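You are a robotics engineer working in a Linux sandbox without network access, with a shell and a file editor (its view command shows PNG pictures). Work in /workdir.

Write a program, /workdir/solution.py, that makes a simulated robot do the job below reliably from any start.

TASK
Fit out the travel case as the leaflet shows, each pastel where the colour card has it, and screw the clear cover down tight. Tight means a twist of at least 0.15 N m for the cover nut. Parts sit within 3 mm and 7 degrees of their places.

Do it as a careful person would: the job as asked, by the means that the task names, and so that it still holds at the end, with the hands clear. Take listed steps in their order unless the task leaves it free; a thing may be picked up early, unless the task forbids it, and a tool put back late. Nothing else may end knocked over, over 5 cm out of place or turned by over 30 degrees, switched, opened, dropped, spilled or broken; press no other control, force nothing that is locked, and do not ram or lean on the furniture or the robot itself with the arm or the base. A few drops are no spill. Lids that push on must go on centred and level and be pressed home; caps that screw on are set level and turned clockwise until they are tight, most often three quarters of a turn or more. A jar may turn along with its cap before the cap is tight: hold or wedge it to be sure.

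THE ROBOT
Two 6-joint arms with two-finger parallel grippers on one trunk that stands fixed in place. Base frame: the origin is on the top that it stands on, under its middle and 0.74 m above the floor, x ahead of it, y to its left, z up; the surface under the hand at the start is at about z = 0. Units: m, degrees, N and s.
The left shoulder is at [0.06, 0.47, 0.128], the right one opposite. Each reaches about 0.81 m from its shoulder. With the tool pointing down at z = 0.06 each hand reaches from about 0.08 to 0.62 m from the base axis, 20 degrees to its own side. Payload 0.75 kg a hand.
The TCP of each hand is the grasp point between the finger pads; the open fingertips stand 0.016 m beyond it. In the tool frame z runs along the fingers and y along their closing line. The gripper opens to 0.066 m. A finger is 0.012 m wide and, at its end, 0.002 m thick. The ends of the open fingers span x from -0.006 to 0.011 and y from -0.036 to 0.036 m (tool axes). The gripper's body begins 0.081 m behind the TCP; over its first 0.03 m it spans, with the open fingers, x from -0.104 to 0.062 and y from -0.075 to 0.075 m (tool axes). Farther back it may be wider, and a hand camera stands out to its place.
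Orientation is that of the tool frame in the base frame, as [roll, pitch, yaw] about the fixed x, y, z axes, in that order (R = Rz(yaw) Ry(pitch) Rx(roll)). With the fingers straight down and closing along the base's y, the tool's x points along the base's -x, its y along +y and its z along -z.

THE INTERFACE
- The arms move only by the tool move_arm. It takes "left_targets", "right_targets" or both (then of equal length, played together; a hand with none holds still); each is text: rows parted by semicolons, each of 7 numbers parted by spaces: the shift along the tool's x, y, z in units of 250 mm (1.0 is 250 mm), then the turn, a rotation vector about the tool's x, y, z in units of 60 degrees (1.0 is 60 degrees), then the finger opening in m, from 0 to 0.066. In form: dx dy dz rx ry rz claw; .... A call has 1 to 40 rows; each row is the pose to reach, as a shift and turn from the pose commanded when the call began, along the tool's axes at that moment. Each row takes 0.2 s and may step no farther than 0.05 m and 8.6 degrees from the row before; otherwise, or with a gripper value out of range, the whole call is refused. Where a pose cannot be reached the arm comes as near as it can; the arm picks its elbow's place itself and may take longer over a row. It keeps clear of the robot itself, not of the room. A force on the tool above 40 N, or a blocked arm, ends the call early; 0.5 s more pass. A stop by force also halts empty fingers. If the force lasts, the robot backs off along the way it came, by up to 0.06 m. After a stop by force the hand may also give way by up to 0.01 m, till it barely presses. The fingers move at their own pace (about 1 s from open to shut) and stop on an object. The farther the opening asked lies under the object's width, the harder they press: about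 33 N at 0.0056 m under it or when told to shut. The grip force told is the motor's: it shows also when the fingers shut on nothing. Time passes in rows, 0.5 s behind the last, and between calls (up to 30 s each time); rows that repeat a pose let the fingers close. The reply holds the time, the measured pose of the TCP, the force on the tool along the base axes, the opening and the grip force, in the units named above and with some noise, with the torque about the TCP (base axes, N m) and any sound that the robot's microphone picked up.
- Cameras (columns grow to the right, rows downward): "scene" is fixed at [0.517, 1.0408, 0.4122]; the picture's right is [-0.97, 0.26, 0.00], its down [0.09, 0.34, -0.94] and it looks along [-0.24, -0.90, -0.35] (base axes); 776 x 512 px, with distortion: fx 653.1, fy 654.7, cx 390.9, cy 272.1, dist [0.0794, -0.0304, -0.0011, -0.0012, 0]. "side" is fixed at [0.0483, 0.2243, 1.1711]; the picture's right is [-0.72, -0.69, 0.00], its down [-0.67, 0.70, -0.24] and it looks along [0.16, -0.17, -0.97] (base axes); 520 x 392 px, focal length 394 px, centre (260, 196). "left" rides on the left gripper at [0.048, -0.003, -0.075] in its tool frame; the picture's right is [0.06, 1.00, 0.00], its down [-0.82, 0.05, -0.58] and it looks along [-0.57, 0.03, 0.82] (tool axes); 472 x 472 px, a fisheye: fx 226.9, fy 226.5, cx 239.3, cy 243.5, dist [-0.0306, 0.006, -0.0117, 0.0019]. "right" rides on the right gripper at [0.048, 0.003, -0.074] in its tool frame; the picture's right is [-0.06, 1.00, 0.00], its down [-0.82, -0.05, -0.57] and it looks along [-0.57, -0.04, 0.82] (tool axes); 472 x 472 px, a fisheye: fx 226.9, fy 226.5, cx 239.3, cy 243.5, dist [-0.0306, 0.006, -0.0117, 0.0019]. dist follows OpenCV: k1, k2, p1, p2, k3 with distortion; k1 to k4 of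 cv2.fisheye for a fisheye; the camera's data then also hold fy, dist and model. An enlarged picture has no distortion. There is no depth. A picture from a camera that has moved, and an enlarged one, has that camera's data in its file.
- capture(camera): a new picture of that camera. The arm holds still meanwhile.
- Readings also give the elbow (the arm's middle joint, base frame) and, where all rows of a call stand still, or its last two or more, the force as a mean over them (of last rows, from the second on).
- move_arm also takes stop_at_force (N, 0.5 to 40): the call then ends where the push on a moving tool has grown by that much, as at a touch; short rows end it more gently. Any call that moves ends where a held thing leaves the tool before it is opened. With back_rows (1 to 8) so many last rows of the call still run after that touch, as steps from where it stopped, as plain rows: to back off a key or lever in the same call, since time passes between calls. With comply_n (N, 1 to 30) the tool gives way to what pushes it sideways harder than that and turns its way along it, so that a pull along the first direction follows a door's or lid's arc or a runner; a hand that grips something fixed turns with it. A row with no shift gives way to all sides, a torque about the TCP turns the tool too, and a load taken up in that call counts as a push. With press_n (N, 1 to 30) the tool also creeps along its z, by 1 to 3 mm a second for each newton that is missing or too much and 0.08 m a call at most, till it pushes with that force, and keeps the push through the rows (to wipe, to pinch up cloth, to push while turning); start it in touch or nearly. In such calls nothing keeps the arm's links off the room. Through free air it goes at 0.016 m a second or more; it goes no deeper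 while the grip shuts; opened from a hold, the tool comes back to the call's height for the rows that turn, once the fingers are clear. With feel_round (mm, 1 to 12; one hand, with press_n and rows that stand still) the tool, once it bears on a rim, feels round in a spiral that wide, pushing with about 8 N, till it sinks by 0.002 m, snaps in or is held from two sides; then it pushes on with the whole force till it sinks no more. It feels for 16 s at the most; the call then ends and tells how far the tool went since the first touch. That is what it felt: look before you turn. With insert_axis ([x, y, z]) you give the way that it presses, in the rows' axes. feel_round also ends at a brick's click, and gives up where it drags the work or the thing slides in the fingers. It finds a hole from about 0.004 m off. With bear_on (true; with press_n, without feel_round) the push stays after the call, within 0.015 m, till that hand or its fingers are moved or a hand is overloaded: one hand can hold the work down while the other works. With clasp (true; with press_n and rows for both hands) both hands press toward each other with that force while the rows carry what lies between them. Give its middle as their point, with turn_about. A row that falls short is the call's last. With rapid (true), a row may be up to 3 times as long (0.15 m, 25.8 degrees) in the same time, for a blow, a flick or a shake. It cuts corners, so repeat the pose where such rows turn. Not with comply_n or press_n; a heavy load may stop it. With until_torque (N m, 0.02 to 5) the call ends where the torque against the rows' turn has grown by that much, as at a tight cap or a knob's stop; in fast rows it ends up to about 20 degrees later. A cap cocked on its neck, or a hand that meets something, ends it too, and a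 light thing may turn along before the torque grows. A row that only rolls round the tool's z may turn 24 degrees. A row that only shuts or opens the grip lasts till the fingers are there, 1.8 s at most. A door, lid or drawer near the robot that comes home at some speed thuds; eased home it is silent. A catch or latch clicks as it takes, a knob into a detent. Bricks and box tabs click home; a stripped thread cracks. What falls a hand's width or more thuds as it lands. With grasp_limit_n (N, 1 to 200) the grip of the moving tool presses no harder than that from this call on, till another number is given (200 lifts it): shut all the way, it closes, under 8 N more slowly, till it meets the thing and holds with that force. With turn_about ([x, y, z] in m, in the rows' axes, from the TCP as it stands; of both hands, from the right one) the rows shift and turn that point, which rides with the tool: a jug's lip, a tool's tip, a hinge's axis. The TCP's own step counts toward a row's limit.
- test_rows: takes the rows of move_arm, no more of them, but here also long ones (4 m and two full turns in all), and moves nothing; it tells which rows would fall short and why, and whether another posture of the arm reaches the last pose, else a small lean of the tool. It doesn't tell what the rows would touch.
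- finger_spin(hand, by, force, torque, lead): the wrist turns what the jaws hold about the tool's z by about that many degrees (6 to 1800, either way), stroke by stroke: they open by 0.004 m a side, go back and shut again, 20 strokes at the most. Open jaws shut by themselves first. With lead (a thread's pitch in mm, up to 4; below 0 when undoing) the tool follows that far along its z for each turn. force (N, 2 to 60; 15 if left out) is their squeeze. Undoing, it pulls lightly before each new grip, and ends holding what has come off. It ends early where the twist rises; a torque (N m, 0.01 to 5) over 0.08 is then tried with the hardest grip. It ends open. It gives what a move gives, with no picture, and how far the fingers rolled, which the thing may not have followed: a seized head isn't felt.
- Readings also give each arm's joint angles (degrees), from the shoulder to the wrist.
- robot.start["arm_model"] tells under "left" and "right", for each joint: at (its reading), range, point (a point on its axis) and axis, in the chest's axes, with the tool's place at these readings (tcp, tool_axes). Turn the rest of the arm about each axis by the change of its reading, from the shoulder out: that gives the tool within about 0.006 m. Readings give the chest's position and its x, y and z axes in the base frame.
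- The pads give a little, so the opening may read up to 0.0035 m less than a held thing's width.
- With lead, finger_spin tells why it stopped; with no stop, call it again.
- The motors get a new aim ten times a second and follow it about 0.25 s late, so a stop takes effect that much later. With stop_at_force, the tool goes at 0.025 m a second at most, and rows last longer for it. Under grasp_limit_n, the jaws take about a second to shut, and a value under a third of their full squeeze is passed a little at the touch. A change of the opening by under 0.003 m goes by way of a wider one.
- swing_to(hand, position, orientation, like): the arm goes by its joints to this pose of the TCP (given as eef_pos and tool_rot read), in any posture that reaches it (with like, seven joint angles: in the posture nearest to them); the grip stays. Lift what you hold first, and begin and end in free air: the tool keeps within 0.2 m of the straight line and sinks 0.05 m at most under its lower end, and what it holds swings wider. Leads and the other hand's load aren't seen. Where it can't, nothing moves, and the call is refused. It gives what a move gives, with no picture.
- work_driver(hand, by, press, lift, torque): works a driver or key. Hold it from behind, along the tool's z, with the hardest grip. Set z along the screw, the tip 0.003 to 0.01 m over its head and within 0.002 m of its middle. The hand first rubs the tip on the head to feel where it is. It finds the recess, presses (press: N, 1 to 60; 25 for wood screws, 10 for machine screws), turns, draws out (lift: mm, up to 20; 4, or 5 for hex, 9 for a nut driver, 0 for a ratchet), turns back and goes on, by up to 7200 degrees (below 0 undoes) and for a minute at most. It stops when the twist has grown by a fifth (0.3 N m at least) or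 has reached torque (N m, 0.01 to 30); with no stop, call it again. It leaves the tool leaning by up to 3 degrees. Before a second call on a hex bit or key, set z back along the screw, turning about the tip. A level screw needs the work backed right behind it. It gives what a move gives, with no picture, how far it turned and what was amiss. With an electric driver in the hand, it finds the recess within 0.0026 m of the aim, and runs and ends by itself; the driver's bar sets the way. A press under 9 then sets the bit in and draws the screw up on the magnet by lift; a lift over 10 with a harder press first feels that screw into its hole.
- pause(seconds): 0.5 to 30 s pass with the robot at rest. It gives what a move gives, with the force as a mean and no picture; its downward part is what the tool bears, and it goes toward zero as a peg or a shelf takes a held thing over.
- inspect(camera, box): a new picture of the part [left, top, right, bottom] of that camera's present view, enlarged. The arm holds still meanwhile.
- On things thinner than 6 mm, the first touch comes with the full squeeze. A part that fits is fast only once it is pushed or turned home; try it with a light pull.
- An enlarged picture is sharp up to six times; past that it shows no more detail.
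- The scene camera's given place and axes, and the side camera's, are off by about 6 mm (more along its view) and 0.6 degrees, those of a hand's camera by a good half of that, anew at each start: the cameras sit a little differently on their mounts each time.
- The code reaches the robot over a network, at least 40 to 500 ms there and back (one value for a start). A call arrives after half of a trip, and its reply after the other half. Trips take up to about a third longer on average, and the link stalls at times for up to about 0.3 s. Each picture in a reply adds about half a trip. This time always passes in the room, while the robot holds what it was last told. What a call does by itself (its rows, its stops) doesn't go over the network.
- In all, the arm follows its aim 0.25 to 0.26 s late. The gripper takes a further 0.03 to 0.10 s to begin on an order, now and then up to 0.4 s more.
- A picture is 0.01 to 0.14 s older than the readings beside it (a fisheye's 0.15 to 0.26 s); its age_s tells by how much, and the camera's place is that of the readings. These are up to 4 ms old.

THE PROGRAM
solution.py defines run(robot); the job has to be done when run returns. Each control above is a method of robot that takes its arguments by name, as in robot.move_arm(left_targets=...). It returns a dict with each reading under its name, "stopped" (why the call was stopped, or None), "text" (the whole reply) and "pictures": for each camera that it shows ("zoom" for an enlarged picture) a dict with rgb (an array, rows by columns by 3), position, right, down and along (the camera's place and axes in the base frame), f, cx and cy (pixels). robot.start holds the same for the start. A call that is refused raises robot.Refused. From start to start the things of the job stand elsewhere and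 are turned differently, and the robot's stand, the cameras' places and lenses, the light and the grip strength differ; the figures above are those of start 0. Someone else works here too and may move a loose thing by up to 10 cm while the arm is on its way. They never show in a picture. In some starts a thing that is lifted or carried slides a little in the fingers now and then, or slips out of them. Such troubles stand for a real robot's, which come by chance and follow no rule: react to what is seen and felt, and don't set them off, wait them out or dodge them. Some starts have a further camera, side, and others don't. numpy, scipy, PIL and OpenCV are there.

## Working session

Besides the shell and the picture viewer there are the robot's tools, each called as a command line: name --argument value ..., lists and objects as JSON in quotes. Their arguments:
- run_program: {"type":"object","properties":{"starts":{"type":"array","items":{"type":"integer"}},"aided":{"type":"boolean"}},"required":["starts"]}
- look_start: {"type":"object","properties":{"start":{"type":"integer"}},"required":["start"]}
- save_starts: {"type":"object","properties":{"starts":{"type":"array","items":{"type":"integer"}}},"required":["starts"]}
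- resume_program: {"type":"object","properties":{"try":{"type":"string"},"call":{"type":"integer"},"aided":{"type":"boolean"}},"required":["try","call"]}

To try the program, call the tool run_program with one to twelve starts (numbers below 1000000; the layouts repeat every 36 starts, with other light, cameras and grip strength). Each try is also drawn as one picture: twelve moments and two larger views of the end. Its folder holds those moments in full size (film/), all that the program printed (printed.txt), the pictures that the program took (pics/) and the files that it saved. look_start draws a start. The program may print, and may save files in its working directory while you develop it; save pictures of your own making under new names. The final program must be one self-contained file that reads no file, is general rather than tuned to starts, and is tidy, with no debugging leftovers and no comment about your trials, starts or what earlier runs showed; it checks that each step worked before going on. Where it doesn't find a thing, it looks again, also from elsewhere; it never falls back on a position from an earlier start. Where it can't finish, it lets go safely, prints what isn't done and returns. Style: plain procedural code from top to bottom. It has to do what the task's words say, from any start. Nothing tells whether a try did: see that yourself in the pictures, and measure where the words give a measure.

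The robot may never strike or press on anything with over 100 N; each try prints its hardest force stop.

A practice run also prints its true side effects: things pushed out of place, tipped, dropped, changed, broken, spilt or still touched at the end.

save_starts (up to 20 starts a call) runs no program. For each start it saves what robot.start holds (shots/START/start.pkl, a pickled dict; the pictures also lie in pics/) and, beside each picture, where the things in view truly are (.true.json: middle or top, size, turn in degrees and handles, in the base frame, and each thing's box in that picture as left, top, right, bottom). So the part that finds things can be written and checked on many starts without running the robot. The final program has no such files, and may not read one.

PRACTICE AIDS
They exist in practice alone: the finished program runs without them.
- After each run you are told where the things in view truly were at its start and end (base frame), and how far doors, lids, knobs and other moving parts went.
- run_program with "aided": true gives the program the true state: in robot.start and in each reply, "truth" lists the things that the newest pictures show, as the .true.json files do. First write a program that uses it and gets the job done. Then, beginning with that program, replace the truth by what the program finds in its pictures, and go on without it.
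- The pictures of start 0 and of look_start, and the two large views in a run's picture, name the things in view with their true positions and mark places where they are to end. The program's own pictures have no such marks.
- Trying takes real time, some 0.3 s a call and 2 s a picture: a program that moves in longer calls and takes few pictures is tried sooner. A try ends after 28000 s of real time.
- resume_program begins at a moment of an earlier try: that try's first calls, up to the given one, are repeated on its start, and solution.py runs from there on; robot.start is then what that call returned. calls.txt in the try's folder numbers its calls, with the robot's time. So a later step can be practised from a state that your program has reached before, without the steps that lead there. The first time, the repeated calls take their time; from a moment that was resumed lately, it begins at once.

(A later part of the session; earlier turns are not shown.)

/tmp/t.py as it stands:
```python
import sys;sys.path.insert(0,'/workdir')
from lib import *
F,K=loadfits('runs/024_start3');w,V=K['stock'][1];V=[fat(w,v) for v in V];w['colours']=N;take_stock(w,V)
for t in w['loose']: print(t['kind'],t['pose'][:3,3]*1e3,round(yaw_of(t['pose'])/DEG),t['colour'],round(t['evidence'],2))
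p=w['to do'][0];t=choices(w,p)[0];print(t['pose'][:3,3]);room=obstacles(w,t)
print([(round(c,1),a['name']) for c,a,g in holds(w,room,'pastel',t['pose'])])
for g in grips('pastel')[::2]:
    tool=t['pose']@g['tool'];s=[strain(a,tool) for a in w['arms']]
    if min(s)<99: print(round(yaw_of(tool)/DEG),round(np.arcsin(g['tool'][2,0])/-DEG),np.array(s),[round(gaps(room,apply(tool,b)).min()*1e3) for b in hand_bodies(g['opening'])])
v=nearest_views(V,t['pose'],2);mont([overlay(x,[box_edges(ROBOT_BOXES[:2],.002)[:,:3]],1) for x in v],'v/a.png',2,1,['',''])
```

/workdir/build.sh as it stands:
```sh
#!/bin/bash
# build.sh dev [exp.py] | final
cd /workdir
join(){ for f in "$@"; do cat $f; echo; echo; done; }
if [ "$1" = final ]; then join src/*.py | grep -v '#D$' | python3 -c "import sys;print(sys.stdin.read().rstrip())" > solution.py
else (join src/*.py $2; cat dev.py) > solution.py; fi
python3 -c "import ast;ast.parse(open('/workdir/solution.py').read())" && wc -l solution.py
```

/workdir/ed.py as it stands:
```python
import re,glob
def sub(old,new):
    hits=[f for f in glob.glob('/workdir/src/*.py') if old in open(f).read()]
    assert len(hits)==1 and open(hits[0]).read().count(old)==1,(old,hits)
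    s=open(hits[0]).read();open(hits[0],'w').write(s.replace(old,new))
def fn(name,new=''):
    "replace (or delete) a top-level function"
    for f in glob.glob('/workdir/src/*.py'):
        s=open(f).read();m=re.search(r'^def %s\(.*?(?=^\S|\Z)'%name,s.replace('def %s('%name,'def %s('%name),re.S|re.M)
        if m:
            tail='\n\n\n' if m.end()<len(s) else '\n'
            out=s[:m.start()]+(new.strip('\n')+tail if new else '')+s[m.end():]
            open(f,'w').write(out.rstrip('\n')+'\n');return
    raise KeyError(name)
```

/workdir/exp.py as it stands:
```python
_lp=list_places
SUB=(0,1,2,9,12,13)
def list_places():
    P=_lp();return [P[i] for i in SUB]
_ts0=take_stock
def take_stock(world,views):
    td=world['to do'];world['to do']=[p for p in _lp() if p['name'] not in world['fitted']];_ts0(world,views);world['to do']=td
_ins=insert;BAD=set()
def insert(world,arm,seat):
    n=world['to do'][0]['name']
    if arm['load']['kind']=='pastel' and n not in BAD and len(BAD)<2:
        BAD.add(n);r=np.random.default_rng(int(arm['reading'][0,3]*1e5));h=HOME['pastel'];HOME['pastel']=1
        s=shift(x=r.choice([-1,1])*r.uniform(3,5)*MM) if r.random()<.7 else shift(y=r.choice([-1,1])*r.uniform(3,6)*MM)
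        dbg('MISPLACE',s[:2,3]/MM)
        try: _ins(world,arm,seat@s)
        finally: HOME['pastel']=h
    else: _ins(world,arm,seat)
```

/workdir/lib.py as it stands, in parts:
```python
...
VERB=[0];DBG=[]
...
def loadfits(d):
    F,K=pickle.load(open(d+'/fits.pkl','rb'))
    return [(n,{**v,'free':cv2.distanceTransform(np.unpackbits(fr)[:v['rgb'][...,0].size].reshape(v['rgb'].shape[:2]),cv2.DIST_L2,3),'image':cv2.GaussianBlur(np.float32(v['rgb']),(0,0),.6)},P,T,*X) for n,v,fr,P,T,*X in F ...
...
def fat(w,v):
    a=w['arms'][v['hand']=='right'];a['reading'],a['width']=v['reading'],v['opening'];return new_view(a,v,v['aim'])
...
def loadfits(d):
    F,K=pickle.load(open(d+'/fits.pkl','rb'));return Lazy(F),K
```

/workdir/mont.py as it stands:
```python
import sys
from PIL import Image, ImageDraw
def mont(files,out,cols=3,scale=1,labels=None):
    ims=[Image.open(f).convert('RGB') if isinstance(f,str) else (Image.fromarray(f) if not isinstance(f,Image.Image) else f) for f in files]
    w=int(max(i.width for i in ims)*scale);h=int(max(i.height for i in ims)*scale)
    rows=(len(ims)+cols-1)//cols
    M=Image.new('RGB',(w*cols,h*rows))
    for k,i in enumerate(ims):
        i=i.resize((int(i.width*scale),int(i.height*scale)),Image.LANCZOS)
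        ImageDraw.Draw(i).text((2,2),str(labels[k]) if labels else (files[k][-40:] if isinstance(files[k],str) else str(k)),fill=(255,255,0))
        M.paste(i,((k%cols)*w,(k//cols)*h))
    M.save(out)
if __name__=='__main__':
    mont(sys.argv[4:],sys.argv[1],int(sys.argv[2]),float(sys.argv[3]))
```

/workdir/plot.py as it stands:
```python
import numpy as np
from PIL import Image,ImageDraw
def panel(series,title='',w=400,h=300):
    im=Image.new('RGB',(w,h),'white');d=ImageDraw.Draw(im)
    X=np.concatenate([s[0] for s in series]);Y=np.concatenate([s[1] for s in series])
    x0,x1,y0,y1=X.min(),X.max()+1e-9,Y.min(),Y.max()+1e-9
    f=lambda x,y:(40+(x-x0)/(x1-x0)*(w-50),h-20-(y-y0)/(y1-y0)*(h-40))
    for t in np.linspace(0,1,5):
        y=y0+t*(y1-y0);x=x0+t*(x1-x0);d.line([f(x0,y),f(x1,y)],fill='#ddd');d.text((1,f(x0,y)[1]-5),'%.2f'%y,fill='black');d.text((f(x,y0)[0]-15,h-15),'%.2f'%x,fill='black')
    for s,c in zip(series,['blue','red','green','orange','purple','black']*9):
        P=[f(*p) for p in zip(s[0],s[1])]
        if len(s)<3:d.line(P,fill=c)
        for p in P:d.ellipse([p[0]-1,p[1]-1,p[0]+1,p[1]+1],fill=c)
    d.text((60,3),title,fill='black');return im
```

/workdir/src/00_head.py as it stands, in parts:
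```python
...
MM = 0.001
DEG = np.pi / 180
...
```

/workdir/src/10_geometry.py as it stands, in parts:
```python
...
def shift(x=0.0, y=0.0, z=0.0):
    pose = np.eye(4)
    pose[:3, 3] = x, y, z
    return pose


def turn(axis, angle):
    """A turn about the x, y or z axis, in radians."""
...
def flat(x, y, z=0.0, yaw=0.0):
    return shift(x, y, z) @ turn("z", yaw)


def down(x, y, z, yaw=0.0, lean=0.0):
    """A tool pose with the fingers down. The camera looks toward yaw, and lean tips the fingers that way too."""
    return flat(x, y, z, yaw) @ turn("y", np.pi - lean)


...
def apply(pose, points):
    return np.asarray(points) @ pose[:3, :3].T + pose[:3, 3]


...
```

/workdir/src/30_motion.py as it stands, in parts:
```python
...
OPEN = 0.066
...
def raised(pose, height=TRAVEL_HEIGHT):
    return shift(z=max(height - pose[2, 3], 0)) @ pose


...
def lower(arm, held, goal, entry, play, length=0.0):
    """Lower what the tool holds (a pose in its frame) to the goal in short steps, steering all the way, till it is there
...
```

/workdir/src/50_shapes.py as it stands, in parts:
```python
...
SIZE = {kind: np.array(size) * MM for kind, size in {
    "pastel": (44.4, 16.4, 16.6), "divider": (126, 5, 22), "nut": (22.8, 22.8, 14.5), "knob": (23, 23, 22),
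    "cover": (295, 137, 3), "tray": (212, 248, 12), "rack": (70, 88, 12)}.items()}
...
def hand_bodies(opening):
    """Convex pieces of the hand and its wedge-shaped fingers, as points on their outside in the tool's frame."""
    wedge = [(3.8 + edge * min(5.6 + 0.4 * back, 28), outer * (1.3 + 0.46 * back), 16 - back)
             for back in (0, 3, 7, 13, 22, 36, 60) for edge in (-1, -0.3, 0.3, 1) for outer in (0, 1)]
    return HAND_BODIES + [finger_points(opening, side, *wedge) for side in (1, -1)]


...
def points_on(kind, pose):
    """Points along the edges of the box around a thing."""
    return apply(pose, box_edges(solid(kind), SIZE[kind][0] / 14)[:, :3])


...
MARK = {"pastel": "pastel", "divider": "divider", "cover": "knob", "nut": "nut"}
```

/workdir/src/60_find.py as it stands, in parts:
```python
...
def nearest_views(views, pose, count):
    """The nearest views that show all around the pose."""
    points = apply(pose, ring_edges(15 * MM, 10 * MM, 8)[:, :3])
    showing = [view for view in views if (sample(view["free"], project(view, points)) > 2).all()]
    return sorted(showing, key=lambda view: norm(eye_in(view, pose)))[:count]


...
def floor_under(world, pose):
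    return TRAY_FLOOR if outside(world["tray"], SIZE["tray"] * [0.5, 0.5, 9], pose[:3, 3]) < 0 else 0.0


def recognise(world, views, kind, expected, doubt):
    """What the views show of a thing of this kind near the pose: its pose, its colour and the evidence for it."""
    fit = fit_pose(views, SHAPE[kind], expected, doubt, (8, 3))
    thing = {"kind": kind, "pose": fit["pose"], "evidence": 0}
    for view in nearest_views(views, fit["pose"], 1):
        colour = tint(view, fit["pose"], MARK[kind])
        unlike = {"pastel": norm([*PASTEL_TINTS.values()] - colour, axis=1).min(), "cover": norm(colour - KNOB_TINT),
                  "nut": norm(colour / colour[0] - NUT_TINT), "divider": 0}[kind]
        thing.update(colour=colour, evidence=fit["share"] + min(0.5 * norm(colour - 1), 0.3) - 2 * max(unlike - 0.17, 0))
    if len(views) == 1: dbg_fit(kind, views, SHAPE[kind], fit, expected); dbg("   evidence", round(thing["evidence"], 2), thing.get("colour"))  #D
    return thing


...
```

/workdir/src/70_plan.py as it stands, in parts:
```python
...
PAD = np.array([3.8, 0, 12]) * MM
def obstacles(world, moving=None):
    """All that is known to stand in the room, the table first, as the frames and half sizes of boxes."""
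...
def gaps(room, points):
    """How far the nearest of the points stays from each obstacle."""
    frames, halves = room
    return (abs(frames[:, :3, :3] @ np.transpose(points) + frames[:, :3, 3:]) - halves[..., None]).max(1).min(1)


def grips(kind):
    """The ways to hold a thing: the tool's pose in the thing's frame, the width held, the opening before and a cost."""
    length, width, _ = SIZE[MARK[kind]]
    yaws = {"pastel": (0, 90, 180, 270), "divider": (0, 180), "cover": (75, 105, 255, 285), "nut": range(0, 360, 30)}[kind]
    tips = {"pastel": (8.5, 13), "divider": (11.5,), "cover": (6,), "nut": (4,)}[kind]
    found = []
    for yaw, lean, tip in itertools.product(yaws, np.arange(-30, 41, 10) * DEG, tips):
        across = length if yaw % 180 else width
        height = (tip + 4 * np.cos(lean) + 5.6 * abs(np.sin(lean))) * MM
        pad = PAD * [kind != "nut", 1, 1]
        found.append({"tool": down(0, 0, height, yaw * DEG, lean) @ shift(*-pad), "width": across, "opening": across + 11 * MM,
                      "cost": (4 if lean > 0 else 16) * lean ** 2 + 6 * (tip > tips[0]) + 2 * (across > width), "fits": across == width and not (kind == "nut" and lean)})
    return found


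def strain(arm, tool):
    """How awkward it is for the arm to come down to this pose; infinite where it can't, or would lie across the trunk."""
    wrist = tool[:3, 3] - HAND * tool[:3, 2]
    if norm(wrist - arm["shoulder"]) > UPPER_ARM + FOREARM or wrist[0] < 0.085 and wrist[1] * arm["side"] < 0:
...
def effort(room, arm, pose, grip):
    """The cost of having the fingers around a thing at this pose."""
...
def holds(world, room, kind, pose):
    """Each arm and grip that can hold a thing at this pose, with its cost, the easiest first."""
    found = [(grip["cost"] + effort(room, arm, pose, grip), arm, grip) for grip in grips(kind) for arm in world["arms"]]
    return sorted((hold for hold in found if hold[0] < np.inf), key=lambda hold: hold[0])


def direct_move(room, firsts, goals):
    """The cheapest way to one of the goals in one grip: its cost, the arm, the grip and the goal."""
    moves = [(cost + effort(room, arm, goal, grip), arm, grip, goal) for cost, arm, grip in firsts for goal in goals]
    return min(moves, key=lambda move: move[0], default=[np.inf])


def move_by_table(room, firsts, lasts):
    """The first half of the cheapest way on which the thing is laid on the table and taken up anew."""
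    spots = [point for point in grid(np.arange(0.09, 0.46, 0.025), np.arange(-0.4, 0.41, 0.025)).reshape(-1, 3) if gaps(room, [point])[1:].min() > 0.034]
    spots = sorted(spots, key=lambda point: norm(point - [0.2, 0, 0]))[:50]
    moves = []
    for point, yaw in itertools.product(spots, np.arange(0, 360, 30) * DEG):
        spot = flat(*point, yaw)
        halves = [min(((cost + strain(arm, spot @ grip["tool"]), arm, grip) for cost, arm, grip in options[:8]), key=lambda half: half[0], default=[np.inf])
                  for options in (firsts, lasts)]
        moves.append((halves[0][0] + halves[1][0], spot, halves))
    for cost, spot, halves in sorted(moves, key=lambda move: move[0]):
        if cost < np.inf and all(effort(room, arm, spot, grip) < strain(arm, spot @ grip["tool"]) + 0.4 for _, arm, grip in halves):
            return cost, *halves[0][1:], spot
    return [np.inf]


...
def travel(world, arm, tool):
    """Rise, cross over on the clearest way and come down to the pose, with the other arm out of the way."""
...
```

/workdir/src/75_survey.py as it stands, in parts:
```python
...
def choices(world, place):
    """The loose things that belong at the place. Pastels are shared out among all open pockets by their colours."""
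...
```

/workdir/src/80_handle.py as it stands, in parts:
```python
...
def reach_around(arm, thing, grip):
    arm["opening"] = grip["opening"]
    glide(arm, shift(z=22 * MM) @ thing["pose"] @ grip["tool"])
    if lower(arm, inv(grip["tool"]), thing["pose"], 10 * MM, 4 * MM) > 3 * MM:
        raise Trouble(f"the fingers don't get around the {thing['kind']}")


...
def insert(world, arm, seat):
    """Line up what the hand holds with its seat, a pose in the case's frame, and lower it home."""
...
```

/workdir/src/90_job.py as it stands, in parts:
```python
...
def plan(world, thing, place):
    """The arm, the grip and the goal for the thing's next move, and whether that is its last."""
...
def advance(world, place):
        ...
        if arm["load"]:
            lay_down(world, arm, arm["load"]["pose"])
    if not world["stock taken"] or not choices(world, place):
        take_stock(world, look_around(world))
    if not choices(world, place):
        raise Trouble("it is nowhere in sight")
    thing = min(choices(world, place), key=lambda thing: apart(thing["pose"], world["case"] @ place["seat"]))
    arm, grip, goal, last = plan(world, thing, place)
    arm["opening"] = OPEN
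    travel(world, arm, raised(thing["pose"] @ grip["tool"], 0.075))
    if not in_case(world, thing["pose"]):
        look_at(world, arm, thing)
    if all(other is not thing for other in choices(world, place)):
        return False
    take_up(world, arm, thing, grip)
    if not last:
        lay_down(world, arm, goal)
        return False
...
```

View /workdir/v/a.png

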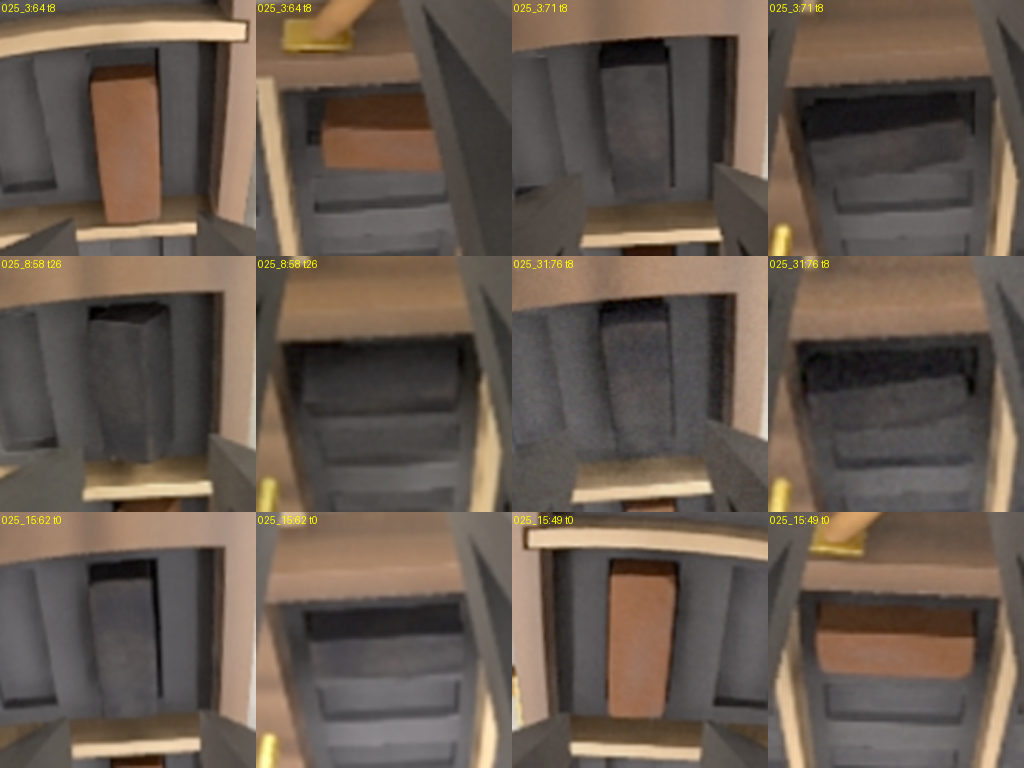

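```bash
cd /workdir; sed -i "s/K\['stock'\]\[1\]/K['stock'][4]/; /^for t in w\['loose'\]/d" /tmp/t.py; python3 /tmp/t.py
```

```text
[ 0.04 -0.07  0.  ]
[]
-90 -10 [inf  0.] [-19, -15, 35, -22, -15, 2]
-90 0 [inf  0.] [5, -15, 51, 6, -9, 2]
-90 10 [inf  0.] [22, -15, 60, 31, 2, 2]
-90 20 [inf  0.] [29, -15, 47, 57, 10, 10]
0 -30 [ inf 0.35] [-28, -7, 16, 9, 10, -30]
0 -20 [ inf 0.22] [-28, 4, 16, 9, 10, -26]
0 -10 [ inf 0.13] [-28, 11, 13, 9, 10, -26]
0 0 [ inf 0.11] [-26, 16, 19, 9, 10, -26]
0 10 [ inf 0.19] [-9, 16, 32, 9, 10, -26]
0 20 [0.39 0.35] [7, 16, 43, 25, 10, -20]
0 30 [0.59 0.55] [25, 16, 32, 50, 9, -16]
0 40 [0.86 0.77] [25, 16, 21, 63, 8, -14]
90 30 [ 0. inf] [-28, 5, -24, -22, 2, -30]
180 -30 [0.51 0.38] [24, 32, 16, 57, -16, 9]
180 -20 [0.33 0.24] [15, 45, 16, 32, -20, 10]
180 -10 [ inf 0.14] [-2, 42, 13, 9, -26, 10]
180 0 [ inf 0.13] [-18, 27, 8, 9, -26, 10]
180 10 [ inf 0.21] [-28, 28, -1, 9, -26, 10]
180 20 [ inf 0.35] [-28, 16, -6, 9, -26, 10]
180 30 [ inf 0.53] [-28, 16, -6, 9, -30, 10]
180 40 [ inf 0.72] [-28, 16, -6, 9, -37, 10]
```

```bash
cd /workdir; cat > /tmp/e.py <<'E'
import sys;sys.path.insert(0,'/workdir')
from ed import *
fn('grips','''def grips(kind):
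    """The ways to hold a thing: the tool's pose in the thing's frame, the width held, the opening before, a cost and
    whether it can be fitted like that. Where room is short, the fingers may come at a pastel askew and turn it as they shut."""
    length, width, _ = SIZE[MARK[kind]]
    yaws = {"pastel": (0, 90, 180, 270), "divider": (0, 180), "cover": (75, 105, 255, 285), "nut": range(0, 360, 30)}[kind]
    tips = {"pastel": (8.5, 13), "divider": (11.5,), "cover": (6,), "nut": (4,)}[kind]
    found = []
    for yaw, lean, tip in itertools.product(yaws, np.arange(-30, 41, 10) * DEG, tips):
        across = length if yaw % 180 else width
        height = (tip + 4 * np.cos(lean) + 5.6 * abs(np.sin(lean))) * MM
        tool = down(0, 0, height, yaw * DEG, lean) @ shift(*-PAD * [kind != "nut", 1, 1])
        grip = {"tool": tool, "approach": tool, "width": across, "opening": across + 11 * MM,
                "cost": (4 if lean > 0 else 16) * lean ** 2 + 6 * (tip > tips[0]) + 2 * (across > width),
                "fits": across == width and not (kind == "nut" and lean)}
        skews = (-35, -20, 20, 35) if kind == "pastel" and across == width and tip == tips[0] else ()
        found += [grip] + [{**grip, "approach": turn("z", skew * DEG) @ tool, "opening": across + (11 + 0.35 * abs(skew)) * MM,
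                            "cost": grip["cost"] + abs(skew) / 4, "fits": False} for skew in skews]
    return found''')
fn('effort','''def effort(room, arm, tool, opening):
    """The cost of having the tool at this pose, with the fingers so wide."""
    cost = strain(arm, tool)
    if cost == np.inf:
        return cost
    gap = gaps(room, apply(tool, np.concatenate(hand_bodies(opening)))).min()
    return cost + np.interp(gap / MM, (-1, 0, 2, 6), (20, 8, 0.6, 0), left=np.inf)''')
sub('''found = [(grip["cost"] + effort(room, arm, pose, grip), arm, grip) for grip in grips(kind) for arm in world["arms"]]''','''found = [(grip["cost"] + effort(room, arm, pose @ grip["approach"], grip["opening"]), arm, grip)
             for grip in grips(kind) for arm in world["arms"]]''')
sub('effort(room, arm, goal, grip)','effort(room, arm, goal @ grip["tool"], grip["opening"])')
sub('effort(room, arm, spot, grip)','effort(room, arm, spot @ grip["tool"], grip["opening"])')
sub('''thing["pose"] @ grip["tool"])
    if lower(arm, inv(grip["tool"])''','''thing["pose"] @ grip["approach"])
    if lower(arm, inv(grip["approach"])''')
sub('''    arm["opening"] = OPEN
    travel(world, arm, raised(thing["pose"] @ grip["tool"], 0.075))''','''    arm["opening"] = max(grip["opening"], 0.04)
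    travel(world, arm, raised(thing["pose"] @ grip["approach"], 0.075))''')
sub('for view in nearest_views(views, fit["pose"], 1):','for view in views if len(views) == 1 and fit["count"] > 20 else nearest_views(views, fit["pose"], 1):')
E
python3 /tmp/e.py; cat > /tmp/t.py <<'E'
import sys;sys.path.insert(0,'/workdir')
from lib import *
F,K=loadfits('runs/024_start3');w,V=K['stock'][4];V=[fat(w,v) for v in V];w['colours']=N;take_stock(w,V)
p=w['to do'][0];t=choices(w,p)[0];room=obstacles(w,t);VERB[0]=1;t0=time.time();print(plan(w,t,p)[2][:3,3],time.time()-t0);VERB[0]=0
pickle.dump(w,open('/tmp/w3.pkl','wb'))
w['loose']=[];room=obstacles(w);G=grips('pastel');grips=lambda k:G
for x in np.arange(.66,-.06,-.04):
    o=''
    for y in np.arange(.3,-.56,-.04):
        P=[flat(x,y,0,a*DEG) for a in(0,45,90,135)];P=[q@shift(z=floor_under(w,q)) for q in P];P=[q for q in P if gaps(room,points_on('pastel',q)+[0,0,.0075])[1:].min()>.005]
        o+=' ' if not P else '.1234'[sum(not holds(w,room,'pastel',q) for q in P)]
    print('%5.2f'%x,o)
E
python3 /tmp/t.py
```

```text
PLAN pastel 1 of bay 2 inf 8.1
[0.24 0.   0.  ] 0.888885498046875
 0.66                 ......
 0.62                 ......
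 0.58                 ......
 0.54         ..............
 0.50 ......................
 0.46 .                .....
 0.42 .          ..... .....
 0.38 .          ..... .....
 0.34 .          ..... .....
 0.30 .          ..... .....
 0.26 ....   ... ..... .....
 0.22 ....   ...............
 0.18 ....   ............11.
 0.14 .................     
 0.10 .................     
 0.06 ......    .......     
 0.02 ......    .......     
-0.02 ......    .......     
```

```bash
cd /workdir; ./build.sh dev; python3 -m pyflakes solution.py 2>/dev/null | head
```

```text
1524 solution.py
```

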